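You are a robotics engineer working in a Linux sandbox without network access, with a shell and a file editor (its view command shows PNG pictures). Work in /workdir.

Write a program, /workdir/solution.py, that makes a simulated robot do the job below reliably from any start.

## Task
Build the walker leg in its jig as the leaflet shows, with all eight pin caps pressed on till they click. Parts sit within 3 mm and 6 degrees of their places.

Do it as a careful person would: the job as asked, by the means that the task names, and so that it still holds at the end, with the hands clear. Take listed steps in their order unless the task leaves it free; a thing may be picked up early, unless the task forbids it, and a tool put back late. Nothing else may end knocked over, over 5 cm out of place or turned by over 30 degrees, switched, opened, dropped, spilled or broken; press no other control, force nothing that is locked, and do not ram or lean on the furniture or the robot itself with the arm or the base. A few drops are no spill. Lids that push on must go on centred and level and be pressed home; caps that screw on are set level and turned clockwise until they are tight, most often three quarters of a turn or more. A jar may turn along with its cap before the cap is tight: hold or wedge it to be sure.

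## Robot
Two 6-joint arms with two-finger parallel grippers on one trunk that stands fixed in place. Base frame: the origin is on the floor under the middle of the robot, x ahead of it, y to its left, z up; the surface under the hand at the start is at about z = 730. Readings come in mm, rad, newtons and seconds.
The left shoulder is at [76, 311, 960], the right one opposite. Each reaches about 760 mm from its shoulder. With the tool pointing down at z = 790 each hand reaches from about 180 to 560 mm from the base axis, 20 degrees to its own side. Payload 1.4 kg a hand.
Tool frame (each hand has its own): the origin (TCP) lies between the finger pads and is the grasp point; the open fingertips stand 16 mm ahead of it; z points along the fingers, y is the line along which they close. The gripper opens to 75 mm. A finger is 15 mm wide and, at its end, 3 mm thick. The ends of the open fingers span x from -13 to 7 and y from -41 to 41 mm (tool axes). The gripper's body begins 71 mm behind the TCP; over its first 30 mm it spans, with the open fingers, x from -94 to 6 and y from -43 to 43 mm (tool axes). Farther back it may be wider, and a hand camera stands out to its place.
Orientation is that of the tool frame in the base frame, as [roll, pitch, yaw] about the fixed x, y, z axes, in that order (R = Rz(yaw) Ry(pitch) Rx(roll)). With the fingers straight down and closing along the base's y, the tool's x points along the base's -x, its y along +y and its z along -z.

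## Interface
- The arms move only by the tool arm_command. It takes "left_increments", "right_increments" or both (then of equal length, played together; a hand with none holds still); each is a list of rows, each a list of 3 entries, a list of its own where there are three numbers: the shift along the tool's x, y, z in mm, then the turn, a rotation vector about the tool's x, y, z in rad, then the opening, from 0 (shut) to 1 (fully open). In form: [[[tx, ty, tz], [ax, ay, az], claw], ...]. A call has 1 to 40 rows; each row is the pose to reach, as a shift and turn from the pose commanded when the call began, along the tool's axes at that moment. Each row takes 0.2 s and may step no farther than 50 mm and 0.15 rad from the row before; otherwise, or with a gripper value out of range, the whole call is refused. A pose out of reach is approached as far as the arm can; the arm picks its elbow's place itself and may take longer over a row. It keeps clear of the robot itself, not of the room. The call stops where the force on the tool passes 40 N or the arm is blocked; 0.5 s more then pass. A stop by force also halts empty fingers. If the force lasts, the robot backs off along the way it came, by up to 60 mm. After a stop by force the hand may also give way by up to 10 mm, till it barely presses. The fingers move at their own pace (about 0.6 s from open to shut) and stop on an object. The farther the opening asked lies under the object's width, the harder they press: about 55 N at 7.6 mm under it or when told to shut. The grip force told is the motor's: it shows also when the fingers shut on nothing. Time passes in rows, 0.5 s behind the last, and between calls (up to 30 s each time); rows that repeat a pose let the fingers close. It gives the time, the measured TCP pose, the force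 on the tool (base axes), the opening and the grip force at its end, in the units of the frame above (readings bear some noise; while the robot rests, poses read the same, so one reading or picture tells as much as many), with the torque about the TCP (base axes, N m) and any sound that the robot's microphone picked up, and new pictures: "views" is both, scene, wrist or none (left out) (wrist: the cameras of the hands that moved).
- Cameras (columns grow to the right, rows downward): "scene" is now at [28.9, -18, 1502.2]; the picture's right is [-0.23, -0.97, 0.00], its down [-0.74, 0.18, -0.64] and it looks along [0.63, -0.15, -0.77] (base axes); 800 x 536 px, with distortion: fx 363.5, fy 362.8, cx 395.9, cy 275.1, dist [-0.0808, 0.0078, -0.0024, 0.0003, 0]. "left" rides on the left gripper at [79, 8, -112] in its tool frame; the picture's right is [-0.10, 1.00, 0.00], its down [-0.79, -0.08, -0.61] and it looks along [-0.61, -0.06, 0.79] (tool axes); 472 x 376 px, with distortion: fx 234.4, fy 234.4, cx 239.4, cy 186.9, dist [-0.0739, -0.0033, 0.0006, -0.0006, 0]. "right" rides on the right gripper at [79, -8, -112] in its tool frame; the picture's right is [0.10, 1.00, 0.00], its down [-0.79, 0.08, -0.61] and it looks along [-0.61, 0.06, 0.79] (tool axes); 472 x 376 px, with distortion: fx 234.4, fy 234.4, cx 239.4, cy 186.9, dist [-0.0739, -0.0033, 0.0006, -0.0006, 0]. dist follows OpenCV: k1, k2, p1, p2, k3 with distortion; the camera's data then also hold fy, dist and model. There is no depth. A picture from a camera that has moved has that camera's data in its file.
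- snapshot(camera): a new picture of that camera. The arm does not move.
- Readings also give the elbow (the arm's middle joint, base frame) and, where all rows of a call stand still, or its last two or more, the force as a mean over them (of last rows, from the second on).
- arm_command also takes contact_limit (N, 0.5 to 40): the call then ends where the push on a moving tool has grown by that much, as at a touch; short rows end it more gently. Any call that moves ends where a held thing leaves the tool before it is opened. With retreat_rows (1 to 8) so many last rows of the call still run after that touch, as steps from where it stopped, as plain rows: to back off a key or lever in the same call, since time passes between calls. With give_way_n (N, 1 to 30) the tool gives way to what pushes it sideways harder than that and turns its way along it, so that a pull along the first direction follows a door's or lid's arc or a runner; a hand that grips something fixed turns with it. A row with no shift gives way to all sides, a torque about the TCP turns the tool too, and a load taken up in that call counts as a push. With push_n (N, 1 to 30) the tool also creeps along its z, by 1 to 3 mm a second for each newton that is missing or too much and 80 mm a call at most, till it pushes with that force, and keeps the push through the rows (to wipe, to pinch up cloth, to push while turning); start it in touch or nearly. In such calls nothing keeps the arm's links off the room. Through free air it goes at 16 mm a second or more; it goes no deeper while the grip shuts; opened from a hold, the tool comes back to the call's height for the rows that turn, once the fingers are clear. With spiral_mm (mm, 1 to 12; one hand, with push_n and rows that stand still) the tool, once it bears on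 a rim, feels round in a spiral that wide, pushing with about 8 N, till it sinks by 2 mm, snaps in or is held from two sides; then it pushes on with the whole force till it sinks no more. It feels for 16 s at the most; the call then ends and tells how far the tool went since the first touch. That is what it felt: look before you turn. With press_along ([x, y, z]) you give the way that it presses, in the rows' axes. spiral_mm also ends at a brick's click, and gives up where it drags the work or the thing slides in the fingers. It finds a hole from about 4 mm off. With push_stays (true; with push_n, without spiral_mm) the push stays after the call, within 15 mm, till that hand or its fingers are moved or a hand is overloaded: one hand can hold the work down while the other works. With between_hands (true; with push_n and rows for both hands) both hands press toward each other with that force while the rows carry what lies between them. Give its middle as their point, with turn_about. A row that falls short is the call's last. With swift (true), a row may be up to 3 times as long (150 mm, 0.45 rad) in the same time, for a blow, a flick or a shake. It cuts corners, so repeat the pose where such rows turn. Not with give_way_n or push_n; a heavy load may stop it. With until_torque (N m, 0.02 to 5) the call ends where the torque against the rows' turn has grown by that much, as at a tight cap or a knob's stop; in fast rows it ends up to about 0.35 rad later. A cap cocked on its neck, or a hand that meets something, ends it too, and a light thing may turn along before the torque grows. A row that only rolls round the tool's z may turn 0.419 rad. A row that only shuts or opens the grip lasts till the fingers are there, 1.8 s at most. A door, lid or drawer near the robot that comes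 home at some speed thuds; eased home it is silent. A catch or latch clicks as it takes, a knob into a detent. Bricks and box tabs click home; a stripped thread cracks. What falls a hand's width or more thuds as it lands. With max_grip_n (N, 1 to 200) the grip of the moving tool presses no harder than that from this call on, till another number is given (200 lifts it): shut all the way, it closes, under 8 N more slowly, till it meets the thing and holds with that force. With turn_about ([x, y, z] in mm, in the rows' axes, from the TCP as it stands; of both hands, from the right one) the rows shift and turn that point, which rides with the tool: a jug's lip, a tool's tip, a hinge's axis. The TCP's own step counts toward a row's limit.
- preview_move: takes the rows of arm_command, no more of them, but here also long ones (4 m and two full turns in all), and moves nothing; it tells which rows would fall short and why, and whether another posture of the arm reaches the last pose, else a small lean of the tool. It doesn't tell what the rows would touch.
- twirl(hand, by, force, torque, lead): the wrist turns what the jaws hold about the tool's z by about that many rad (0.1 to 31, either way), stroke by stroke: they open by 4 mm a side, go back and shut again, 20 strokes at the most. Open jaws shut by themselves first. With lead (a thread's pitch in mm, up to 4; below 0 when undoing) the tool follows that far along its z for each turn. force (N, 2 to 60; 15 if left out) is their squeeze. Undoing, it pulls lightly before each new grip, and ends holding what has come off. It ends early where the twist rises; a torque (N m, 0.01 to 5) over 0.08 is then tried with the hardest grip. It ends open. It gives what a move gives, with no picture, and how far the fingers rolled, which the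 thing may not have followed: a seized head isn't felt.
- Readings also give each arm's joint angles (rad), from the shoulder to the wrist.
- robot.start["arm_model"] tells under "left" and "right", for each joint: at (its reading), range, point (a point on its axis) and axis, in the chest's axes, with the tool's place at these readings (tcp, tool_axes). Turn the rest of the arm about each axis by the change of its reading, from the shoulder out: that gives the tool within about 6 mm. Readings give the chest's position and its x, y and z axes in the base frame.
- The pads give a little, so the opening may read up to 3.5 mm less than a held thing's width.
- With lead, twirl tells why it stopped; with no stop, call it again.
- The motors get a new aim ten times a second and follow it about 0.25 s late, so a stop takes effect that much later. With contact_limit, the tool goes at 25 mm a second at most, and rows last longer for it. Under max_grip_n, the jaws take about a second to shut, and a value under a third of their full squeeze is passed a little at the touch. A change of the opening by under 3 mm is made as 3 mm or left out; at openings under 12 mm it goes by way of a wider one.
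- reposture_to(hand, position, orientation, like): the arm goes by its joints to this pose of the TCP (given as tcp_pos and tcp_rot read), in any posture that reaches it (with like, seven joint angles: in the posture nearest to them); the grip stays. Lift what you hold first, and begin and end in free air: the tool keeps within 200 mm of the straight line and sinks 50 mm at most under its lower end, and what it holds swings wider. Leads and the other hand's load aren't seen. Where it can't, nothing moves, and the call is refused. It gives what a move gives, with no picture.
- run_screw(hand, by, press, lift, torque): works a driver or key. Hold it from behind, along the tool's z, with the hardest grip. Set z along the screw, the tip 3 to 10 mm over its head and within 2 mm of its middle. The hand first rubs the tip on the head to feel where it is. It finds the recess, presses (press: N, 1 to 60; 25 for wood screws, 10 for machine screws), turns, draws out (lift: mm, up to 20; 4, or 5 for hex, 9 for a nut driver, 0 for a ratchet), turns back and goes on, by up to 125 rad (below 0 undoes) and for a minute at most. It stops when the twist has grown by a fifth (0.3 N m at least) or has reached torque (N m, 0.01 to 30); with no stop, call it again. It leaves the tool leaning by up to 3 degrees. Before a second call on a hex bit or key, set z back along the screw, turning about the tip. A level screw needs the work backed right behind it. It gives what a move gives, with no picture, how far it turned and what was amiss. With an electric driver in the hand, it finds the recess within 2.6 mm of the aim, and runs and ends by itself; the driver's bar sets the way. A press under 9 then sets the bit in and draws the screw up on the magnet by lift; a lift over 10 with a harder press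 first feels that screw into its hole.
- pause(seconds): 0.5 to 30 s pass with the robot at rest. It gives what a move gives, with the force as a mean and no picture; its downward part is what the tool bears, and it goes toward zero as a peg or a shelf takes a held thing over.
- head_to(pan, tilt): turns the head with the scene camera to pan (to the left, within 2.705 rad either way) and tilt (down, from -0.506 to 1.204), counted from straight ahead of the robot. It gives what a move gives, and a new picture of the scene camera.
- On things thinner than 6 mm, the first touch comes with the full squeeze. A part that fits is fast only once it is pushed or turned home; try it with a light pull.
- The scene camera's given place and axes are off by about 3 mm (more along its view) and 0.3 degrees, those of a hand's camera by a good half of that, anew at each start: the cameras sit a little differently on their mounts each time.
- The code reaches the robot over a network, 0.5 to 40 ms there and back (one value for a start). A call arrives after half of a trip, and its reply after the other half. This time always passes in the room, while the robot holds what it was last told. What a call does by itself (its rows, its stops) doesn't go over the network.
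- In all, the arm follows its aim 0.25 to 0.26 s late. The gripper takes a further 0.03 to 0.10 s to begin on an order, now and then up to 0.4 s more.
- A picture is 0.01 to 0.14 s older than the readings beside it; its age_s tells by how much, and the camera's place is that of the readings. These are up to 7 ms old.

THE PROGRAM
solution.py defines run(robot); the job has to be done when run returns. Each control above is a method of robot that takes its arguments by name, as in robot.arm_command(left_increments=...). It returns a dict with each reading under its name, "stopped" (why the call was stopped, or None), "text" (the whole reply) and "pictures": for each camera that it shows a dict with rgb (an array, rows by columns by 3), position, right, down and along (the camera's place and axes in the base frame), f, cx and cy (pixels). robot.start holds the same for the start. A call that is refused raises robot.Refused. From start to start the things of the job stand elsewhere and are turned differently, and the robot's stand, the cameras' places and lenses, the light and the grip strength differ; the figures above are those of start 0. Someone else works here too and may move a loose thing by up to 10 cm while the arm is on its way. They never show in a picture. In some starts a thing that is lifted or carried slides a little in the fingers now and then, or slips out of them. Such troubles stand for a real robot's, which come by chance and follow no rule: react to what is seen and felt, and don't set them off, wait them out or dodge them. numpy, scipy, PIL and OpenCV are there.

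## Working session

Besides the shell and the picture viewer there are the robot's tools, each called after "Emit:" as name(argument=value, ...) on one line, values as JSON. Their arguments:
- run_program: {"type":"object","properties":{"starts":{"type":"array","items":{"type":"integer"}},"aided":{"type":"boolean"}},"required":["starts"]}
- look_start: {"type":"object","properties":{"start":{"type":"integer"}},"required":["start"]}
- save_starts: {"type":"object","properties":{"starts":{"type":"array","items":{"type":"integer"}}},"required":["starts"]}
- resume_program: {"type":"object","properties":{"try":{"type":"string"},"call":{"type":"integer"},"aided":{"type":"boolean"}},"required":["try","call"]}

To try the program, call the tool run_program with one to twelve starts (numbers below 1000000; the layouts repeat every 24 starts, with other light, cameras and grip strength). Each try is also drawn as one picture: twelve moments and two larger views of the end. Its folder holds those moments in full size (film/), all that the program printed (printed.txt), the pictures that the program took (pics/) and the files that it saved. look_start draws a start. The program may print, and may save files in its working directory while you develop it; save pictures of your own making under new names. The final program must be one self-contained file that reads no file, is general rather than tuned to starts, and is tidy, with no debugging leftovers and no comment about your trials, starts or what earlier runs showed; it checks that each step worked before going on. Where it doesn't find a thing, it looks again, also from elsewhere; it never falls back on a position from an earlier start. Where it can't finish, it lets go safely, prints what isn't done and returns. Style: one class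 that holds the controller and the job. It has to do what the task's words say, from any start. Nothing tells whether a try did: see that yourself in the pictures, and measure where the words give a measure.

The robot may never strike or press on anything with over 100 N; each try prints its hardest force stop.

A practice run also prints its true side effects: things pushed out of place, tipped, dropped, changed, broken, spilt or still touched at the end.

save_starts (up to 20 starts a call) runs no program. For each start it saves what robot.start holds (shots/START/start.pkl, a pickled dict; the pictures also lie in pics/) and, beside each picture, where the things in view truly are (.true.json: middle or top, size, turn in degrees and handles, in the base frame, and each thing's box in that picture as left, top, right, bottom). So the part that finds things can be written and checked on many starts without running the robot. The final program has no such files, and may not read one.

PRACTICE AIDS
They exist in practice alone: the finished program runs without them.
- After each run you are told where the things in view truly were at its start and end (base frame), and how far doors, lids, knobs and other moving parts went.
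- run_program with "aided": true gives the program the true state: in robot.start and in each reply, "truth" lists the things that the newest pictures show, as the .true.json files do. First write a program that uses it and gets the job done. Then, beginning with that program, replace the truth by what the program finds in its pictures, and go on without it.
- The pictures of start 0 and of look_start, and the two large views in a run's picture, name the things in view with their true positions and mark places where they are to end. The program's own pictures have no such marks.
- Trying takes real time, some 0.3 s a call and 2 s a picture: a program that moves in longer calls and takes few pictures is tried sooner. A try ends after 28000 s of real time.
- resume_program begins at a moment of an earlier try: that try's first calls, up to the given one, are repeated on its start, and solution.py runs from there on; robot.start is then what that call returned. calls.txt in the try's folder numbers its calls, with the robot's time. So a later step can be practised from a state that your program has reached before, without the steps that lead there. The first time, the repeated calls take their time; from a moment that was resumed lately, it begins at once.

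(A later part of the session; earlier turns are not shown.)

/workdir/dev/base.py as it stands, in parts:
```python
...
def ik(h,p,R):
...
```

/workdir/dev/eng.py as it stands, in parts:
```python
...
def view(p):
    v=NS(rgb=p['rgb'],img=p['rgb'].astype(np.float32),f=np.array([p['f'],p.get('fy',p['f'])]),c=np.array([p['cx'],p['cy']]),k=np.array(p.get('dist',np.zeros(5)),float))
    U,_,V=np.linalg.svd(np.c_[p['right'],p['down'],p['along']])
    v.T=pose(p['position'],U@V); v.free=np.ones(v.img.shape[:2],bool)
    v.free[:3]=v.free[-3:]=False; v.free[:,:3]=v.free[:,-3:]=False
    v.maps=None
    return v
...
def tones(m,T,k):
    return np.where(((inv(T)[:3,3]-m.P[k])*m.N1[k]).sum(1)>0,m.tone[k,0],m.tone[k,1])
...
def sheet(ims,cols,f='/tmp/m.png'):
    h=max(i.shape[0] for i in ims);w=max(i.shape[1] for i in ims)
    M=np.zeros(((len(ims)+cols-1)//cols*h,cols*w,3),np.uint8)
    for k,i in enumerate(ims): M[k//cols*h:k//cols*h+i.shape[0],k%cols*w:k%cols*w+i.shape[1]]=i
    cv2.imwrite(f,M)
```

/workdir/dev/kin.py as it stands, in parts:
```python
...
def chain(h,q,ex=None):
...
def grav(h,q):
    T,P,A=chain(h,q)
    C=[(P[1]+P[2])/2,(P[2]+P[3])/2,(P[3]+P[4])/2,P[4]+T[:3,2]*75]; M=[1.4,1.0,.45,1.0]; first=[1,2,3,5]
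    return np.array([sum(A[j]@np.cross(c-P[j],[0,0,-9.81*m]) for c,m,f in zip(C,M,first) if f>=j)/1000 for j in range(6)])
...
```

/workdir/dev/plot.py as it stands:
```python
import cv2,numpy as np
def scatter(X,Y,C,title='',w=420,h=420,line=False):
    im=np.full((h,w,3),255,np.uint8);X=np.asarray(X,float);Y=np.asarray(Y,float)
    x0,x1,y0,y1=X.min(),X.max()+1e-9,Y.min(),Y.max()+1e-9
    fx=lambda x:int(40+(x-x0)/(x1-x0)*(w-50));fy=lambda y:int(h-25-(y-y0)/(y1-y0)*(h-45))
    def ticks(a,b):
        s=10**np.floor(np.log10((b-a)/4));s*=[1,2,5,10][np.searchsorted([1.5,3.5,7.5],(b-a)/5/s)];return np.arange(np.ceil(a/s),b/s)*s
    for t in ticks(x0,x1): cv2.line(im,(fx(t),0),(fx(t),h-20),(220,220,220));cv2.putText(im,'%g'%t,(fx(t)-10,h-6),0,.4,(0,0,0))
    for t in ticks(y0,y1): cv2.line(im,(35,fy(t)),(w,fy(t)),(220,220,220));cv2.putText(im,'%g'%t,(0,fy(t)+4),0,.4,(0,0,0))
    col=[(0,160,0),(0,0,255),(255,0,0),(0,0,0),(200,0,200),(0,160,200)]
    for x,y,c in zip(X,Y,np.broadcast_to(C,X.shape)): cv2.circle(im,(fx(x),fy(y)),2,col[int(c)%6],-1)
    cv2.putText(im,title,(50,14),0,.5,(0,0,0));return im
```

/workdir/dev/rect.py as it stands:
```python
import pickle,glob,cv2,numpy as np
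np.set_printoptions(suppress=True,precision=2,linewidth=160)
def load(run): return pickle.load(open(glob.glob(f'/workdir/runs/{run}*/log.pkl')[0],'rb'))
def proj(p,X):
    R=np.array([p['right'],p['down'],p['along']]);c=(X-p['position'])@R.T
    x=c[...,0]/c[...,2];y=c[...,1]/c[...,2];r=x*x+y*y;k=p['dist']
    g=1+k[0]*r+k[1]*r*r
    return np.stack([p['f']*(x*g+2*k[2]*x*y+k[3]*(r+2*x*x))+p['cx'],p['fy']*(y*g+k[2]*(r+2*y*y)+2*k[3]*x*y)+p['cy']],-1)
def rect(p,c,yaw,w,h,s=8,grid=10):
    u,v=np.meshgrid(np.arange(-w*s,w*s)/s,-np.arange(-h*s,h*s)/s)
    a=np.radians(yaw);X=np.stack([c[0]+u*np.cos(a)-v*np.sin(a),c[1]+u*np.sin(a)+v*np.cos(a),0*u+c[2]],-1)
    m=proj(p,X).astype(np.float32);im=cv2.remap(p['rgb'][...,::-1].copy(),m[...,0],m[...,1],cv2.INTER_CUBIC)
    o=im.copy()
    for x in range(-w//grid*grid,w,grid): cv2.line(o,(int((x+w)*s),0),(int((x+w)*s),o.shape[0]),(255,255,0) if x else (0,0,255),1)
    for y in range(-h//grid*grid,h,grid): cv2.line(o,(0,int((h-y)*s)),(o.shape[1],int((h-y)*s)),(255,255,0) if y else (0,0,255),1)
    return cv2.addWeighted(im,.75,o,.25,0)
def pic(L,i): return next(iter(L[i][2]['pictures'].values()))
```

View /tmp/m.png

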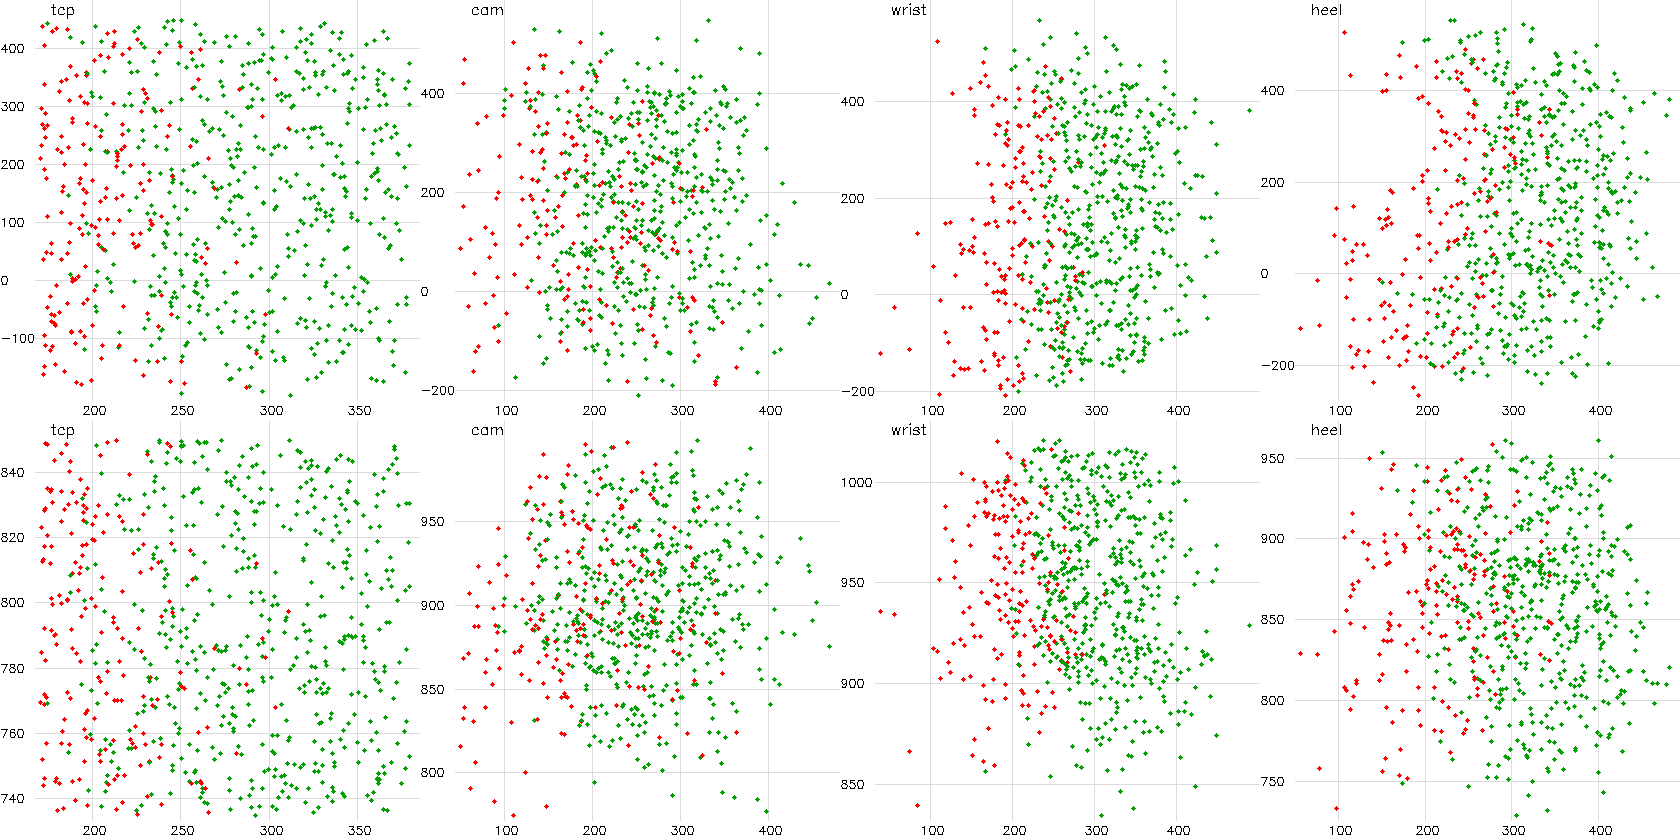

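```bash
cd /workdir; python3 - <<'E'
import pickle,numpy as np,re,collections,sys
sys.path.insert(0,'dev')
from base import *
from kin import chain
from plot import *
from eng import sheet
from scipy.optimize import minimize
np.set_printoptions(suppress=True,precision=1,linewidth=150)
D=pickle.load(open('runs/009_start1/self.pkl','rb'))
bad=np.array(['short' in d[2] for d in D])
Q=np.array([ik('left',d[0],d[1]) for d in D]);CH=np.array([chain('left',q)[1] for q in Q])
pts={'tcp':(0,0,0),'cam':(87,8,-121),'motor':(-44,0,-110),'heel':(-94,0,-70)}
PP={k:np.array([d[0]+d[1]@v for d in D]) for k,v in pts.items()};PP['j4']=CH[:,3];PP['j5']=CH[:,4]
K=list(PP);P=np.stack([PP[k] for k in K],1)
def cl(a):
    d=np.hypot(np.maximum(P[...,0]-a[0],0),np.maximum(np.abs(P[...,2]-a[1])-abs(a[2]),0))-a[3:]
    return d.min(1)
best=None
for t in range(12):
    r=minimize(lambda a:np.logaddexp(0,cl(a)*np.where(bad,1,-1)/4).sum(),np.r_[100,900,30,np.full(6,60)]+np.random.randn(9)*25,method='Powell')
    if best is None or r.fun<best.fun: best=r
c=cl(best.x);print(K,best.x,best.fun,((c<0)!=bad).sum())
for i in np.flatnonzero((c<0)!=bad): print(c[i].round(),D[i][0],P[i,1],P[i,5],Q[i],re.findall(r'by [\d.]+ mm',D[i][2]),'another' in D[i][2])
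E
```

```text
['tcp', 'cam', 'motor', 'heel', 'j4', 'j5'] [148.6 850.5   0.   62.9  27.9  89.3  65.7  41.2  10.7] 111.2425527341565 48
0.0 [172.1  37.3 744. ] [138.1  67.9 886.1] [251.5 -12.2 888.4] [1.  0.8 1.8 0.8 1.4 0.4] ['by 99.0 mm'] False
-9.0 [242.3 446.7 771.3] [133.6 529.4 831.5] [203.7 472.6 937. ] [-0.9  0.2  2.6  0.3  1.  -1.5] [] False
-5.0 [205.1  57.1 839.7] [140.3 133.4 950.4] [ 223.1   39.  1009.8] [1.  0.2 2.1 0.7 1.6 0.2] [] False
1.0 [208.4 426.  827.1] [ 98.4 355.9 899.7] [183.5 407.8 996.3] [-0.7 -0.4  2.8  0.3  1.5 -0.1] ['by 5.0 mm'] False
1.0 [205.9  54.6 821.6] [184.3 153.8 930.9] [212.6  32.4 992.1] [ 1.1  0.3  2.1  0.6  1.5 -0.2] ['by 51.0 mm'] False
-1.0 [207.6 286.3 745. ] [147.1 319.8 877.2] [270.1 260.8 903.2] [ 0.2  0.4  2.6  0.3  1.6 -0.2] [] False
-11.0 [258.1 442.  782.8] [161.8 524.9 861. ] [239.5 456.1 953.2] [-0.7  0.2  2.5  0.4  1.2 -1.3] [] False
10.0 [170.  210.9 769.6] [131.4 225.5 913. ] [266.8 194.6 910.9] [0.5 0.4 2.4 0.6 1.5 0.3] ['by 126.0 mm'] True
2.0 [214.1 207.  792.1] [252.1 338.7 851.1] [224.6 253.7 957.4] [ 0.3 -0.1  2.7  0.4  1.  -1.5] ['by 52.0 mm'] False
-2.0 [268.5 160.6 779.6] [160.1 119.6 873.6] [267.6 160.2 951.6] [0.6 0.2 2.5 0.3 1.8 1. ] [] False
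25.0 [242.6 249.6 848.7] [119.5 185.6 903.7] [ 197.4  222.7 1012.5] [ 0.5 -0.4  2.7  0.5  2.1  1. ] ['by 116.0 mm'] True
6.0 [303.6 346.8 768. ] [168.2 316.9 823.1] [253.1 332.5 931.8] [-0.2  0.1  2.8 -0.4  1.6  0.1] ['by 43.0 mm'] False
-9.0 [196.3  98.4 824.8] [134.8 116.  959.6] [269.   87.1 980.3] [0.8 0.3 2.1 0.8 1.5 0.6] [] False
-14.0 [276.1 421.6 837.3] [287.9 396.5 984. ] [201.8 504.3 968.6] [-1.   0.2  2.4  0.7  1.1  1.3] [] False
1.0 [311.2 262.9 797.3] [175.8 309.6 839.3] [246.3 281.3 955.6] [ 0.1 -0.1  2.9 -0.3  1.5 -0.1] ['by 32.0 mm'] False
-9.0 [202.2  -7.6 848.1] [333.9  10.  916.1] [ 238.2   -0.6 1016.2] [ 1.   0.4  1.8  1.1  1.1 -2. ] [] False
3.0 [265.3 211.5 735.8] [146.8 132.5 780.1] [213.5 172.6 895.1] [ 0.7  0.3  2.7 -0.1  2.2  1.3] ['by 105.0 mm'] False
1.0 [228.5 155.7 827. ] [243.5 203.2 967.7] [215.7  67.4 974.1] [ 1.   0.3  2.2  0.8  1.8 -0.7] ['by 19.0 mm'] False
0.0 [227.3  81.6 750.3] [172.9   3.  864.9] [243.4 109.6 919.2] [0.8 0.4 2.4 0.4 1.6 1.9] ['by 17.0 mm'] False
7.0 [190.8 353.5 784.5] [171.6 341.2 932. ] [260.  446.3 911.7] [-0.6  0.5  2.3  0.8  1.4  0.3] ['by 40.0 mm'] False
-14.0 [194.2 411.  831.8] [123.2 384.3 960.4] [247.1 437.6 993.3] [-0.6  0.1  2.4  0.8  1.6 -0.2] [] False
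-28.0 [174.6 444.1 769.1] [ 99.5 386.1 884.3] [199.1 466.7 937.8] [-0.9  0.2  2.6  0.3  1.6 -0.1] [] False
1.0 [204.  105.9 753.7] [148.3 163.3 879.7] [245.2  71.1 917. ] [0.9 0.5 2.2 0.5 1.6 0.2] ['by 17.0 mm'] False
-2.0 [263.6 179.5 785. ] [148.1 202.7 876.6] [259.  180.1 956.9] [0.5 0.1 2.6 0.2 1.7 0.4] [] False
2.0 [261.3 399.  745.5] [124.  419.6 800.3] [208.6 403.8 909.2] [-0.6  0.2  2.9 -0.4  1.2 -0.6] ['by 61.0 mm'] False
10.0 [221.  400.2 839.2] [142.7 285.7 894.3] [ 193.9  355.2 1003. ] [-0.4 -0.5  2.8  0.4  1.9  0.6] ['by 48.0 mm'] True
-6.0 [187.1 419.6 808.3] [100.2 406.9 928.9] [229.2 429.8 974.7] [-0.7  0.   2.5  0.6  1.6 -0.4] [] False
-2.0 [187.3  10.2 803.1] [150.6   7.6 947.7] [285.5  39.7 941.2] [0.9 0.6 1.9 0.8 1.2 1.1] [] False
2.0 [ 205.4 -111.4  807.9] [207.8 -17.5 923.9] [ 207.5 -146.   976.4] [ 1.3  0.9  1.2  1.   1.6 -0.3] ['by 102.0 mm'] False
8.0 [211.6 306.4 795.5] [129.1 385.8 891.3] [212.8 305.4 967.5] [-0.  -0.2  2.8  0.4  1.4 -0.7] ['by 20.0 mm'] False
0.0 [239.1 -25.7 756.7] [290.6  84.  843.8] [243.1 -15.3 928.4] [ 1.   0.6  2.   0.3  1.3 -0.9] ['by 37.0 mm'] False
2.0 [216.8 252.1 789.1] [157.2 148.6 878.7] [213.5 245.3 961. ] [ 0.3 -0.1  2.8  0.5  1.9  1.5] ['by 42.0 mm'] False
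1.0 [216.9 147.  803.6] [267.4 257.4 890.4] [220.9 157.7 975.2] [ 0.7  0.   2.6  0.4  1.3 -1.2] ['by 33.0 mm'] False
-7.0 [ 288.5 -112.7  772.9] [377.1 -80.6 888.7] [ 257.4 -127.1  941.5] [ 1.1  1.   1.2  0.9  1.5 -1.6] [] False
-4.0 [204.9 258.6 737.8] [144.7 261.9 874.3] [282.5 264.6 891.2] [0.2 0.5 2.5 0.4 1.5 0.2] [] False
-9.0 [201.4 438.4 811.8] [193.8 441.2 960.8] [232.6 568.2 920.2] [-1.   0.7  1.9  1.1  1.4  0.3] [] False
-31.0 [261.1 425.3 740.3] [261.9 413.9 889.1] [166.5 509.5 856.8] [-1.1  0.6  2.5  0.2  1.   1.3] [] False
3.0 [259.7 346.5 760.3] [164.2 442.3 823.3] [227.7 375.1 926.9] [-0.4  0.1  2.8  0.   1.1 -1.1] ['by 36.0 mm'] False
-8.0 [245.2 432.  750.2] [282.  343.3 864.5] [230.7 460.1 919.3] [-0.8  0.3  2.5  0.3  1.6  1.3] [] False
-9.0 [281.6 -20.1 816.7] [287.6 -25.5 965.7] [ 204.2 -128.9  925.2] [ 1.2  1.1  1.2  1.3  2.1 -0.8] [] False
-0.0 [196.9 357.1 810.4] [129.6 373.7 942.6] [263.7 348.6 968.7] [-0.2  0.1  2.5  0.7  1.6 -0.4] [] False
-8.0 [259.2  71.8 754.7] [274.8  90.2 902. ] [218.3 -35.2 883.1] [ 1.1  0.9  1.8  0.9  1.9 -0.7] [] False
-4.0 [ 321.9 -170.6  784.7] [ 342.  -173.7  932.5] [ 207.6 -200.   909.8] [ 1.3  1.3  0.7  1.1  2.1 -1.6] [] False
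1.0 [212.2 430.7 770. ] [185.8 503.2 897.8] [237.5 379.  932.1] [-0.4  0.2  2.7  0.3  1.7 -1.5] ['by 29.0 mm'] False
7.0 [255.3 232.5 816.2] [131.5 186.1 885.5] [223.3 218.2 984.6] [ 0.5 -0.2  2.7  0.3  1.9  0.8] ['by 119.0 mm'] True
7.0 [195.9  24.4 798.4] [193.5  43.2 946.4] [259.2 -76.7 922.3] [1.1 1.  1.3 1.3 1.5 0.1] ['by 66.0 mm'] False
19.0 [230.8 315.2 845.3] [131.1 282.  951.3] [ 247.   322.  1016.4] [-0.1 -0.2  2.6  0.7  1.6  0.3] ['by 40.0 mm'] False
1.0 [199.1  95.1 801.4] [125.4   7.2 896.9] [199.7  96.1 973.4] [1.  0.2 2.4 0.7 1.8 1.9] ['by 74.0 mm'] False
```

```bash
mkdir -p /workdir/src; cd /workdir/src; cat > a_geo.py <<'E'
"""Builds the walker leg in its jig: blocks, sole, links and pin caps, in the leaflet's order.

Lengths are in mm, angles in rad. Poses are 4 x 4 matrices in the base frame unless said otherwise.
"""
from types import SimpleNamespace as Record

import cv2
import numpy as np
from scipy.spatial.transform import Rotation

X, Y, Z = np.eye(3)
TABLE, BOARD = 730.0, 742.0
BOARD_SIZE = np.array([700.0, 320.0])


# ---------------------------------------------------------------- rigid motions

def rot(v):
    return cv2.Rodrigues(np.asarray(v, float))[0]


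def about(axis, angle):
    """Rotations about a coordinate axis (0, 1, 2), for one angle or an array of them."""
    R = np.zeros(np.shape(angle) + (3, 3))
    i, j = (axis + 1) % 3, (axis + 2) % 3
    R[..., axis, axis] = 1
    R[..., i, i] = R[..., j, j] = np.cos(angle)
    R[..., j, i] = np.sin(angle)
    R[..., i, j] = -R[..., j, i]
    return R


def pose(p=(0, 0, 0), R=np.eye(3)):
    T = np.zeros(np.broadcast_shapes(np.shape(p)[:-1], np.shape(R)[:-2]) + (4, 4))
    T[..., :3, :3], T[..., :3, 3], T[..., 3, 3] = R, p, 1
    return T


def inv(T):
    R = np.swapaxes(T[..., :3, :3], -1, -2)
    return pose(-(R @ T[..., :3, 3:])[..., 0], R)


def apply(T, points):
    """Points (n x 3) moved by one pose or by each of many."""
    return np.asarray(points, float) @ np.swapaxes(T[..., :3, :3], -1, -2) + T[..., None, :3, 3]


def shifted(T, d):
    return pose(T[..., :3, 3] + d, T[..., :3, :3])


def nudged(T, d):
    """T shifted by d[:3] and turned about its own origin by d[3:], both in the outer axes."""
    return pose(T[:3, 3] + d[:3], rot(d[3:]) @ T[:3, :3])


def gap(A, B):
    """The nudge that takes A to B."""
    return np.r_[B[:3, 3] - A[:3, 3], Rotation.from_matrix(B[:3, :3] @ A[:3, :3].T).as_rotvec()]


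def norm(v):
    return np.linalg.norm(v, axis=-1)


def unit(v):
    return v / np.maximum(norm(v), 1e-9)[..., None]


def grid(*axes):
    return np.stack(np.meshgrid(*axes, indexing='ij'), -1).reshape(-1, len(axes))


# ---------------------------------------------------------------- the arm

LIMITS = np.array([[-2.583, -1.535, 0.4, -1.535, 0.035, -2.059], [3.019, 2.059, 2.95, 1.535, 3.106, 2.059]])
WRIST = np.array([-44, 0, -166.3])
UPPER_ARM, FOREARM = 264.0, np.hypot(245, 60)
STICTION = np.array([2.3, 9.0, 7.0, 6.0, 4.5, 3.5]) * 1e-3
SHOULDER_PLAY = 2.5e-3
OPEN = 75.0


def shoulder(side):
    return np.array([60, 300 * side, 960.0])


def chain(side, q):
    """The tool's pose for six joint angles, and a point on each joint's axis and that axis."""
    q = np.moveaxis(q, -1, 0)
    steps = (((0, 0, 0), 2, -side, q[0]), ((20, 0, 0), 1, 1, q[1]), ((0, 0, UPPER_ARM), 1, 1, q[2] - np.pi / 2),
             ((245, 0, 60), 1, 1, q[3]), ((74, 0, 0), 2, side, q[4] - np.pi / 2), ((0, 0, 0), 0, -side, q[5]))
    p, R, points, axes = shoulder(side), np.eye(3), [], []
    for offset, axis, sense, angle in steps:
        p = p + R @ np.array(offset, float)
        R = R @ about(axis, sense * angle)
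        points.append(p)
        axes.append(sense * R[..., axis])
    R = R @ about(1, np.pi / 2)
    return pose(p - R @ WRIST, R), points, axes


def forward(side, q):
    return chain(side, q)[0]


def inverse(side, T):
    """Joint angles for tool poses; where a pose is too far, those of the stretched arm."""
    w = T[..., :3, 3] + T[..., :3, :3] @ WRIST - shoulder(side)
    heading = np.arctan2(w[..., 1], w[..., 0])
    R = about(2, -heading) @ T[..., :3, :3]
    swing, dip = np.arcsin(np.clip(R[..., 1, 2], -1, 1)), np.arctan2(-R[..., 2, 2], R[..., 0, 2])
    x = np.swapaxes(about(1, dip) @ about(2, swing), -1, -2) @ R[..., :1]
    out, up = norm(w[..., :2]) - 20 - 74 * np.cos(dip), w[..., 2] + 74 * np.sin(dip)
    d = np.clip(np.hypot(out, up), 20, UPPER_ARM + FOREARM - 0.01)
    lift = np.arctan2(out, up) - np.arccos((UPPER_ARM ** 2 + d * d - FOREARM ** 2) / (2 * UPPER_ARM * d))
    bend = np.arccos((d * d - UPPER_ARM ** 2 - FOREARM ** 2) / (2 * UPPER_ARM * FOREARM)) + np.arctan2(60, 245)
    return np.stack([-side * heading, lift, bend, dip - lift - bend + np.pi / 2, np.pi / 2 + side * swing,
                     -side * np.arctan2(x[..., 1, 0], -x[..., 2, 0])], -1)


def gravity(side, q):
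    """Rough torque of the arm's weight on each joint, in tens of N m."""
    T, points, axes = chain(side, q)
    centres = [(points[j] + points[j + 1]) / 2 for j in (1, 2, 3)] + [points[4] + 75 * T[:3, 2]]
    loads = list(zip(centres, (13.7, 9.8, 4.4, 9.8), (1, 2, 3, 5)))
    return np.array([sum(w * (a[1] * (c - p)[0] - a[0] * (c - p)[1]) for c, w, last in loads if j <= last)
                     for j, (p, a) in enumerate(zip(points, axes))]) / 1e4


def trunk_gap(T):
    """Rough room between the hand and the bar that carries the arms."""
    p = apply(T, [(0, 0, 0), (87, 0, -121), (-44, 0, -110), (-94, 0, -70), WRIST])
    return (np.hypot(np.maximum(p[..., 0] - 150, 0), p[..., 2] - 850) - [63, 35, 89, 66, 60]).min(-1)


# What is estimated of each arm: joint offsets, joint sag under weight, the stand, the camera's mount,
# and a rest of error at the tool that holds only near the present posture.
OFFSET, SAG, STAND, MOUNT, REST = slice(0, 6), slice(6, 12), slice(12, 18), slice(18, 24), slice(24, 30)
ERROR_MEAN = np.r_[np.zeros(6), np.radians([0, 0.4, 0.7, 2, 4, 0]), np.zeros(18)]
ERROR_SPREAD = np.r_[np.radians([1.5, 1.5, 1.5, 3, 3, 3, 1e-3, 0.3, 0.4, 1.2, 2, 1e-3]), 7, 7, 5, np.radians([0.7] * 3),
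                     [1.3] * 3, np.radians([0.2] * 3), [0.45] * 3, np.radians([0.12] * 3)]


def stand(side, error):
    return nudged(pose(shoulder(side)), error[STAND]) @ pose(-shoulder(side))


def true_tool(side, q, error, load):
    return nudged(stand(side, error) @ forward(side, q + error[OFFSET] + error[SAG] * load), error[REST])


def joints_for(side, T, error, load=0.0):
    """The joint readings at which the tool truly stands at T."""
    T = pose(T[..., :3, 3] - error[REST][:3], rot(-error[REST][3:]) @ T[..., :3, :3])
    return inverse(side, inv(stand(side, error)) @ T) - error[OFFSET] - error[SAG] * load


# A finger's outline in the tool's x and z, and how thick it is along z.
FINGER = np.array([(7, -71), (7, 16), (-4.5, 16), (-27, -11), (-53, -35), (-75, -48), (-92, -53), (-94, -71)], float)


def thickness(z):
    return np.interp(z, [-71, -60, -9, 6, 16], [28, 27, 6.5, 3.3, 2])


def along(line, step):
    """Points along a polyline, at most a step apart."""
    return np.vstack([np.linspace(a, b, int(norm(b - a) / step) + 2) for a, b in zip(line, line[1:])])


def fingers(width, outline):
    x, z = outline.T
    return np.vstack([np.c_[x, side * (width / 2 + share * thickness(z)), z] for side in (-1, 1) for share in (0, 1)])


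FINGER_END = along(np.array([(7, -20), (7, 16), (-4.5, 16), (-27, -11)]), 4)
FINGER_ROOT = np.vstack([along(np.array([(7, -35), (7, -71)]), 18), along(FINGER[3:], 18)[1:]])
HAND_BODY = np.vstack([grid([-94, -69, -44, -19, 6], [-48, -24, 0, 24, 48], [-71]),
                       grid([74], [-20, 0, 20], [-116]), grid([89], [-20, 0, 20], [-106]),
                       grid([101], [-20, 0, 20], [-122]), grid([30, 55], [0], [-116])])
E
cat > b_shapes.py <<'E'


# ---------------------------------------------------------------- shapes

def circle(x, y, r, n=24):
    a = np.arange(n) * 2 * np.pi / n
    return np.c_[x + 1.004 * r * np.cos(a), y + 1.004 * r * np.sin(a)]


def outline(*corners):
    """A polygon; a corner given with a third number is rounded with that radius."""
    points = []
    for i, corner in enumerate(corners):
        p = np.array(corner[:2], float)
        if len(corner) == 2:
            points.append(p)
            continue
        a, b = unit(corners[i - 1][:2] - p), unit(corners[(i + 1) % len(corners)][:2] - p)
        points += [p + corner[2] * (a * (1 - np.sin(t)) + b * (1 - np.cos(t))) for t in np.linspace(0, np.pi / 2, 6)]
    return np.array(points)


def rounded(x, y, r):
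    return outline((-x, -y, r), (x, -y, r), (x, y, r), (-x, y, r))


def chamfered(x, y, c):
    return outline((c - x, -y), (x, -y), (x, y), (c - x, y), (-x, y - c), (-x, c - y))


def shape(prisms, marks=(), step=2.0, tone=0):
    """Edge samples of a body made of prisms (rings, bottom, top, weight) with drawn marks (ring, height).

    The first ring of a prism is its outside, the others are holes. With tone, the top is known to be
    darker than the floors of the holes and brighter than the walls.
    """
    rows = []

    def edge(a, b, left, right, sharp, weight, tones=(0, 0)):
        length = norm(b - a)
        n = max(1, int(length / step + 0.37))
        rows.extend(np.r_[a + u * (b - a), (b - a) / length, left, right, sharp, weight * min(1, length / n / step), tones]
                    for u in (np.arange(n) + 0.5) / n)

    for rings, bottom, top, weight in prisms:
        for hole, ring in enumerate(rings if weight else ()):
            ends = np.roll(ring, -1, 0)
            normals = np.cross(np.c_[unit(ends - ring), np.zeros(len(ring))], Z)
            for a, b, n, before in zip(ring, ends, normals, np.roll(normals, 1, 0)):
                edge(np.r_[a, top], np.r_[b, top], n, Z, True, weight, (-tone, tone * (hole > 0)))
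                edge(np.r_[a, bottom], np.r_[b, bottom], n, -Z, True, weight, (tone, 0))
                edge(np.r_[a, bottom], np.r_[a, top], n, before, n @ before < 0.85, weight)
    for ring, z in marks:
        for a, b in zip(ring, np.roll(ring, -1, 0)):
            edge(np.r_[a, z], np.r_[b, z], Z, Z, True, 1)
    A = np.array(rows)
    walls = [(np.vstack(rings), np.vstack([np.roll(r, -1, 0) for r in rings]), bottom, top) for rings, bottom, top, _ in prisms]
    corners = [np.vstack([np.c_[rings[0], np.full(len(rings[0]), z)] for z in (bottom, top)]) for rings, bottom, top, _ in prisms]
    return Record(points=A[:, :3], tangents=A[:, 3:6], left=A[:, 6:9], right=A[:, 9:12], sharp=A[:, 12] > 0,
                  weights=A[:, 13], tones=A[:, 14:], walls=walls, corners=corners, hull=np.vstack(corners))


def block(ring, pins, marks=()):
    return shape([([ring], 0, 16, 1)] + [([circle(x, y, 3, 16)], 16, 30.7, 0.4) for x, y in pins], marks)


def link(span):
    a = np.linspace(-np.pi / 2, np.pi / 2, 11)
    end = np.c_[span / 2 + 7 * np.cos(a), 7 * np.sin(a)]
    return shape([([np.vstack([end, -end])] + [circle(x, 0, 3.5, 16)[::-1] for x in (-span / 2, span / 2)], 0, 8, 1)])


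# The leg as the leaflet shows it, in the jig's frame.
POCKET_FLOOR, JIG_TOP, BLOCK_TOP, LINK_TOP, PIN_TOP = 13.0, 18.0, 29.0, 37.0, 45.0
SEATS = {'hip': (-102.5, -11), 'knee': (-4, 15), 'foot': (106, 1.5), 'sole': (126, 2)}
PINS = {'hip': [(13.5, -17), (13.5, 17)], 'knee': [(-15, -17), (-15, 17), (15, -17), (15, 17)],
        'foot': [(-9, -29.5), (-9, 4.5)]}
FOOT_POCKET = outline((85.5, -38.5, 3), (125.7, -38.5), (125.7, -40.9), (135.9, -40.9), (135.9, 44.9), (125.7, 44.9),
                      (125.7, 41.5), (118.7, 41.5), (108.1, 16.5), (85.5, 16.5, 3))
POCKETS = [chamfered(25, 27.5, 9.3) + SEATS['hip'], rounded(26.5, 27.5, 6.7) + SEATS['knee'], FOOT_POCKET]
SHAPES = {
    'jig': shape([([rounded(150, 59, 6)] + [ring[::-1] for ring in POCKETS], POCKET_FLOOR, JIG_TOP, 1),
                  ([rounded(150, 59, 6)], 0, POCKET_FLOOR, 0)], step=3, tone=1),
    'hip': block(chamfered(24.5, 27, 9), PINS['hip'], [(circle(-9.5, 0, 8), 16)]),
    'knee': block(rounded(26, 27, 6), PINS['knee'], [(circle(0, 0, 8), 16)]),
    'foot': block(outline((-20, -39.5, 3), (20, -39.5, 3), (20, -19.3), (10.6, -23.05), (10.6, -1.95), (20, -5.7),
                          (20, 39.5), (13, 39.5), (2.3, 14.5), (-20, 14.5, 3)), PINS['foot']),
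    'sole': shape([([outline((0.4, -42), (9, -42, 2), (9, 42, 2), (0.4, 42), (0.4, -7), (-9, -3), (-9, -23), (0.4, -19))], 0, 16, 1)]),
    'thigh': link(np.hypot(70, 26)),
    'shin': link(np.hypot(86, 26)),
    'cap': shape([([circle(0, 0, 7)], 0, 11.5, 1)], step=1.0),
}
E
cat > c_vision.py <<'E'


# ---------------------------------------------------------------- fitting shapes to pictures

def make_view(picture):
    """A picture with its camera's data; 'free' marks the pixels that may be used."""
    U, _, V = np.linalg.svd(np.c_[picture['right'], picture['down'], picture['along']])
    rgb = np.ascontiguousarray(picture['rgb'], np.uint8)
    free = np.zeros(rgb.shape[:2], bool)
    free[3:-3, 3:-3] = True
    return Record(rgb=rgb, image=rgb.astype(np.float32), free=free, T=pose(picture['position'], U @ V), maps=None,
                  f=np.array([picture['f'], picture.get('fy', picture['f'])]), c=np.array([picture['cx'], picture['cy']]),
                  dist=np.array(picture.get('dist', np.zeros(5)), float))


def project(view, points):
    p = (points - view.T[:3, 3]) @ view.T[:3, :3]
    x, y = np.moveaxis(np.clip(p[..., :2] / np.maximum(p[..., 2:], 1e-3), -5, 5), -1, 0)
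    r = np.minimum(x * x + y * y, 2.2)
    k1, k2, p1, p2, k3 = view.dist
    g = 1 + r * (k1 + r * (k2 + r * k3))
    return np.stack([x * g + 2 * p1 * x * y + p2 * (r + 2 * x * x), y * g + p1 * (r + 2 * y * y) + 2 * p2 * x * y], -1) * view.f + view.c


def rays(view, pixels):
    K = np.array([[view.f[0], 0, view.c[0]], [0, view.f[1], view.c[1]], [0, 0, 1]])
    a = cv2.undistortPoints(np.asarray(pixels, float).reshape(-1, 1, 2), K, view.dist)[:, 0]
    return unit(np.c_[a, np.ones(len(a))]) @ view.T[:3, :3].T


def on_plane(view, pixels, z):
    d = rays(view, pixels)
    return view.T[:3, 3] + d * ((z - view.T[2, 3]) / np.minimum(d[:, 2], -0.02))[:, None]


def at(image, pixels):
    """The image's values at the nearest pixels."""
    u, v = np.moveaxis(np.round(pixels).astype(int), -1, 0)
    return image[np.clip(v, 0, image.shape[0] - 1), np.clip(u, 0, image.shape[1] - 1)]


def fill(image, polygon, value=1):
    cv2.fillPoly(image, [np.round(np.clip(polygon, -4000, 4000) * 16).astype(np.int32)], value, shift=4)


def convex(points):
    return cv2.convexHull(np.asarray(points, np.float32))[:, 0]


def disc(radius):
    return cv2.getStructuringElement(cv2.MORPH_ELLIPSE, (2 * radius + 1, 2 * radius + 1))


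def mask_hand(view, tool, width):
    """Takes the fingers and the gripper's body out of a hand camera's free pixels."""
    mask = np.zeros(view.free.shape, np.uint8)
    for side in (-1, 1):
        for piece in (FINGER[1:4], FINGER[[1, 3, 4, 5]]):
            low, high = piece[:, 1].min(), piece[:, 1].max()
            for z0, z1 in ((-9, 16), (-71, -9)):
                x, z = np.array([(7, z0), (7, z1)] + [(np.interp(h, FINGER[:1:-1, 1], FINGER[:1:-1, 0]), h) for h in (z0, z1)]).T
                solid = np.vstack([np.c_[x, side * (width / 2 + share * thickness(z)), z] for share in (0, 1)])
                fill(mask, convex(project(view, apply(tool, solid))))
    fill(mask, convex(project(view, apply(tool, grid([-94, 7], [-66, 0, 66], [-66, -150])))))
    view.free &= cv2.dilate(mask, disc(4)) == 0


def hidden(body, points, eye):
    """Which of the points the body hides from the eye (all in the body's frame)."""
    far = norm(eye - points)
    D = (eye - points) / far[:, None]
    rise = np.where(np.abs(D[:, 2]) < 1e-6, 1e-6, D[:, 2])
    out = np.zeros(len(points), bool)
    for A, B, bottom, top in body.walls:
        t0, t1 = (bottom + 0.05 - points[:, 2]) / rise, (top - 0.05 - points[:, 2]) / rise
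        enter, leave = np.maximum(np.minimum(t0, t1), 0.6), np.minimum(np.maximum(t0, t1), far)
        c = (A.min(0) + A.max(0)) / 2
        miss = np.abs(D[:, 0] * (c[1] - points[:, 1]) - D[:, 1] * (c[0] - points[:, 0]))
        k = np.flatnonzero((leave > enter) & (miss <= norm(A - c).max() * norm(D[:, :2])) & ~out)
        if not len(k):
            continue
        p, d = points[k, :2], D[k, :2]
        n = np.c_[-d[:, 1], d[:, 0]]
        a, b = (n @ ends.T - (n * p).sum(1)[:, None] for ends in (A, B))
        i, j = np.nonzero((a > 0) != (b > 0))
        crossing = A[j] + (B[j] - A[j]) * (a[i, j] / (a[i, j] - b[i, j]))[:, None]
        t = ((crossing - p[i]) * d[i]).sum(1) / (d[i] ** 2).sum(1)
        before = np.bincount(i, t < enter[k][i], len(k))
        within = np.bincount(i, (t >= enter[k][i]) & (t <= leave[k][i]), len(k))
        out[k] = (before % 2 == 1) | (within > 0)
    return out


def seen_edges(view, bodies, others=()):
    """The edge samples of the bodies, each a (shape, pose), that the camera sees past them and the others."""
    rows = []
    for body, T in bodies:
        to_eye = apply(inv(T), [view.T[:3, 3]]) - body.points
        left, right = (body.left * to_eye).sum(1) > 0, (body.right * to_eye).sum(1) > 0
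        k = (left != right) | (left & right & body.sharp)
        rows.append(np.c_[apply(T, body.points[k]), body.tangents[k] @ T[:3, :3].T, body.weights[k],
                          np.where(left[k], body.tones[k, 0], body.tones[k, 1])])
    edges = np.vstack(rows)
    edges = edges[((edges[:, :3] - view.T[:3, 3]) @ view.T[:3, 2] > 20) & at(view.free, project(view, edges[:, :3]))]
    for body, T in [*bodies, *others]:
        edges = edges[~hidden(body, apply(inv(T), edges[:, :3]), apply(inv(T), [view.T[:3, 3]])[0])]
    return edges


def trace(view, edges, motion):
    """Moved edge samples: their places, pixels, normals in the picture and weights."""
    points = apply(motion, edges[:, :3])
    pixels = project(view, points)
    t = project(view, points + 0.1 * edges[:, 3:6] @ motion[:3, :3].T) - pixels
    return points, pixels, unit(np.c_[-t[:, 1], t[:, 0]]), edges[:, 6] * np.minimum(1, 15 * norm(t))


def find_edges(view, pixels, normals, reach, tones):
    """Offset along the normal and strength of the likeliest edge near each pixel."""
    s = np.arange(-np.ceil(reach) - 2, np.ceil(reach) + 2.1, 0.5)
    line = (pixels[:, None] + s[:, None] * normals[:, None]).astype(np.float32)
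    aside = np.c_[normals[:, 1], -normals[:, 0]].astype(np.float32)[:, None]
    profile = sum(cv2.remap(view.image, line + a * aside, None, cv2.INTER_CUBIC, borderMode=cv2.BORDER_REPLICATE) for a in (-1, 0, 1)) / 3
    slope = (profile[:, 3:] + profile[:, 2:-1] / 2 - profile[:, 1:-2] / 2 - profile[:, :-3]) / 1.75
    g, s = norm(slope), (s[3:] + s[:-3]) / 2
    peak = (g[:, 1:-1] >= g[:, :-2]) & (g[:, 1:-1] > g[:, 2:]) & (slope[:, 1:-1].sum(2) * tones[:, None] >= 0)
    score = peak * np.sqrt(np.maximum(g[:, 1:-1] - 3, 0)) * np.exp(-0.5 * (s[1:-1] / (0.7 * reach)) ** 2)
    i, j = np.arange(len(g)), score.argmax(1) + 1
    offset = s[j] + 0.25 * (g[i, j - 1] - g[i, j + 1]) / np.minimum(g[i, j - 1] - 2 * g[i, j] + g[i, j + 1], -1e-6)
    before, after = profile[i, j - 1].mean(1), profile[i, j + 4].mean(1)
    offset -= 0.35 * (before - after) / (before + after + 1)  # bright areas bleed into dark ones
    found = score[i, j - 1] > 0
    return offset * found, g[i, j] * found


def belief(shift, turn, axes=np.eye(3)):
    """Information on a nudge, from its spreads along and about the given axes."""
    A = np.kron(np.eye(2), axes)
    return A @ np.diag(np.r_[np.broadcast_to(shift, 3), np.broadcast_to(turn, 3)] ** -2.0) @ A.T


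FINE, COARSE = (3, 2, 2, 1.5, 1.5), (8, 6, 5, 4, 3, 2, 2, 1.5, 1.5)


def fit(view, bodies, T, prior, reaches=FINE, others=(), start=None):
    """Fits a rigid group of (shape, pose in the group) to the picture's edges, held to T by the prior.

    Gives the pose, the share of its edges that were found there, their number and the information won.
    """
    expected, T = T, T if start is None else start
    for i, reach in enumerate(reaches):
        if i % 3 == 0:
            edges, back = seen_edges(view, [(body, T @ inner) for body, inner in bodies], others), inv(T)
        if len(edges) < 8:
            return Record(T=T, score=0.0, count=0.0, info=prior)
        points, pixels, normals, weights = trace(view, edges, T @ back)
        offset, strength = find_edges(view, pixels, normals, reach, edges[:, 7])
        G = np.stack([((project(view, points + 0.1 * axis) - pixels) * normals).sum(1) * 10 for axis in (X, Y, Z)], 1)
        J = np.c_[G, np.cross(points - T[:3, 3], G)]
        trust, step, pull = weights * strength ** 2 / (strength ** 2 + 150), np.zeros(6), prior @ gap(T, expected)
        for _ in range(3):
            w = trust / (1 + ((offset - J @ step) / (0.25 * reach)) ** 2)
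            info = J.T @ (J * w[:, None]) + prior
            step = np.linalg.solve(info, J.T @ (w * offset) + pull)
        T = nudged(T, step)
    score = (trust * np.exp(-0.5 * ((offset - J @ step) / 0.6) ** 2)).sum() / weights.sum()
    return Record(T=T, score=score, count=weights.sum(), info=info)


def slide(view, bodies, T, reach):
    """The pose, swung about the camera, whose edges best meet the picture's within so many pixels; and how well."""
    if view.maps is None:
        smooth = cv2.GaussianBlur(view.image, (0, 0), 0.8)
        gx, gy = cv2.Sobel(smooth, -1, 1, 0) / 8, cv2.Sobel(smooth, -1, 0, 1) / 8
        g = [norm(gx * np.cos(a) + gy * np.sin(a)) for a in np.arange(8) * np.pi / 8]
        g = [np.maximum(g[i] - g[i - 4], 0) ** 2 for i in range(8)]
        view.maps = np.pad([cv2.GaussianBlur(np.float32(e / (e + 60) * view.free), (0, 0), 1.0) for e in g], ((0, 0), (60, 60), (60, 60)))
    edges = seen_edges(view, [(body, T @ inner) for body, inner in bodies])
    if len(edges) < 8:
        return T, 0.0
    _, pixels, normals, weights = trace(view, edges, np.eye(4))
    bins = np.round(np.arctan2(normals[:, 1], normals[:, 0]) * 8 / np.pi).astype(int) % 8
    votes = sum(w * view.maps[b, v - reach:v + reach + 1, u - reach:u + reach + 1]
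                for b, (u, v), w in zip(bins, pixels.round().astype(int) + 60, weights))
    middle = np.average(pixels, 0, weights)
    a, b = rays(view, [middle, middle + np.unravel_index(votes.argmax(), votes.shape)[::-1] - reach])
    eye = view.T[:3, 3]
    return pose(eye, rot(np.cross(a, b))) @ pose(-eye) @ T, votes.max() / weights.sum()
E
python3 - <<'E'
import re
s=open('/workdir/src/c_vision.py').read()
s=s.replace("""        for piece in (FINGER[1:4], FINGER[[1, 3, 4, 5]]):
            low, high = piece[:, 1].min(), piece[:, 1].max()
            for z0, z1 in ((-9, 16), (-71, -9)):
                x, z = np.array([(7, z0), (7, z1)] + [(np.interp(h, FINGER[:1:-1, 1], FINGER[:1:-1, 0]), h) for h in (z0, z1)]).T
                solid = np.vstack([np.c_[x, side * (width / 2 + share * thickness(z)), z] for share in (0, 1)])
                fill(mask, convex(project(view, apply(tool, solid))))
""","""        for (x0, z0), (x1, z1) in zip(FINGER[2:], FINGER[3:]):
            piece = fingers(width, np.array([(7, z0), (x0, z0), (x1, z1), (7, z1)])).reshape(2, -1, 3)[side]
            fill(mask, convex(project(view, apply(tool, piece))))
""").replace("for side in (-1, 1):\n        for (x0","for side in (0, 1):\n        for (x0")
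open('/workdir/src/c_vision.py','w').write(s)
E
cd /workdir; cat > /tmp/t.py <<'E'
import sys,pickle,time;sys.path.insert(0,'dev')
from rect import load
from eng import sheet
exec(''.join(open('src/'+f).read() for f in('a_geo.py','b_shapes.py','c_vision.py')))
ims=[]
for run,I in(('005',(13,64)),('009',(5,4)),('006',(15,60))):
  A=load(run)
  for i in I:
    r=A[i][2];h=[k for k in r['pictures'] if k!='scene'][0];v=make_view(r['pictures'][h])
    T=pose(r[h+'_tcp_pos'],Rotation.from_euler('xyz',r[h+'_tcp_rot']).as_matrix())
    s=1 if h=='left' else -1;q=inverse(s,T);print(q.round(3),r[h+'_joint angles'],abs(forward(s,q)-T).max(),gravity(s,q).round(2))
    mask_hand(v,T,r[h+'_gripper_width'])
    im=cv2.resize((255*(v.rgb[...,::-1]/255.)**.6).astype(np.uint8),None,fx=1.25,fy=1.25)
    c,_=cv2.findContours(cv2.resize(v.free.astype(np.uint8),None,fx=1.25,fy=1.25),cv2.RETR_LIST,1);cv2.drawContours(im,c,-1,(0,0,255));ims.append(im)
sheet(ims,3)
import kin;print(kin.grav(h,q)/10)
E
python3 /tmp/t.py
```

```text
[-0.01  0.89  1.37  1.35  1.12 -1.65] [-0.014, 0.892, 0.0, 1.374, 1.347, 1.115, -1.646] 1.1368683772161603e-13 [ 0.    1.    0.36 -0.07  0.03 -0.  ]
[ 0.71  1.22  0.57  1.4   1.46 -1.54] [0.712, 1.223, 0.0, 0.562, 1.405, 1.464, -1.545] 2.2737367544323206e-13 [ 0.    1.24  0.47 -0.01  0.01 -0.  ]
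[ 0.1  -0.37  1.94  0.03  0.45  0.68] [0.099, -0.374, 0.0, 1.943, 0.026, 0.45, 0.686] 2.2737367544323206e-13 [0.   0.29 0.59 0.12 0.   0.  ]
[ 0.1  -0.37  1.94  0.02  0.46  0.69] [0.101, -0.374, 0.0, 1.943, 0.023, 0.456, 0.686] 8.526512829121202e-14 [0.   0.29 0.59 0.12 0.   0.  ]
[ 0.06  0.55  1.99  0.13  1.05 -0.93] [0.065, 0.546, 0.0, 1.988, 0.127, 1.049, -0.927] 2.842170943040401e-14 [0.   0.85 0.43 0.07 0.03 0.  ]
[-0.12  0.68  1.66  0.63  1.11 -1.16] [-0.115, 0.682, 0.0, 1.662, 0.625, 1.11, -1.155] 5.684341886080802e-14 [0.   0.96 0.44 0.03 0.03 0.  ]
[0.   0.96 0.44 0.03 0.03 0.  ]
```

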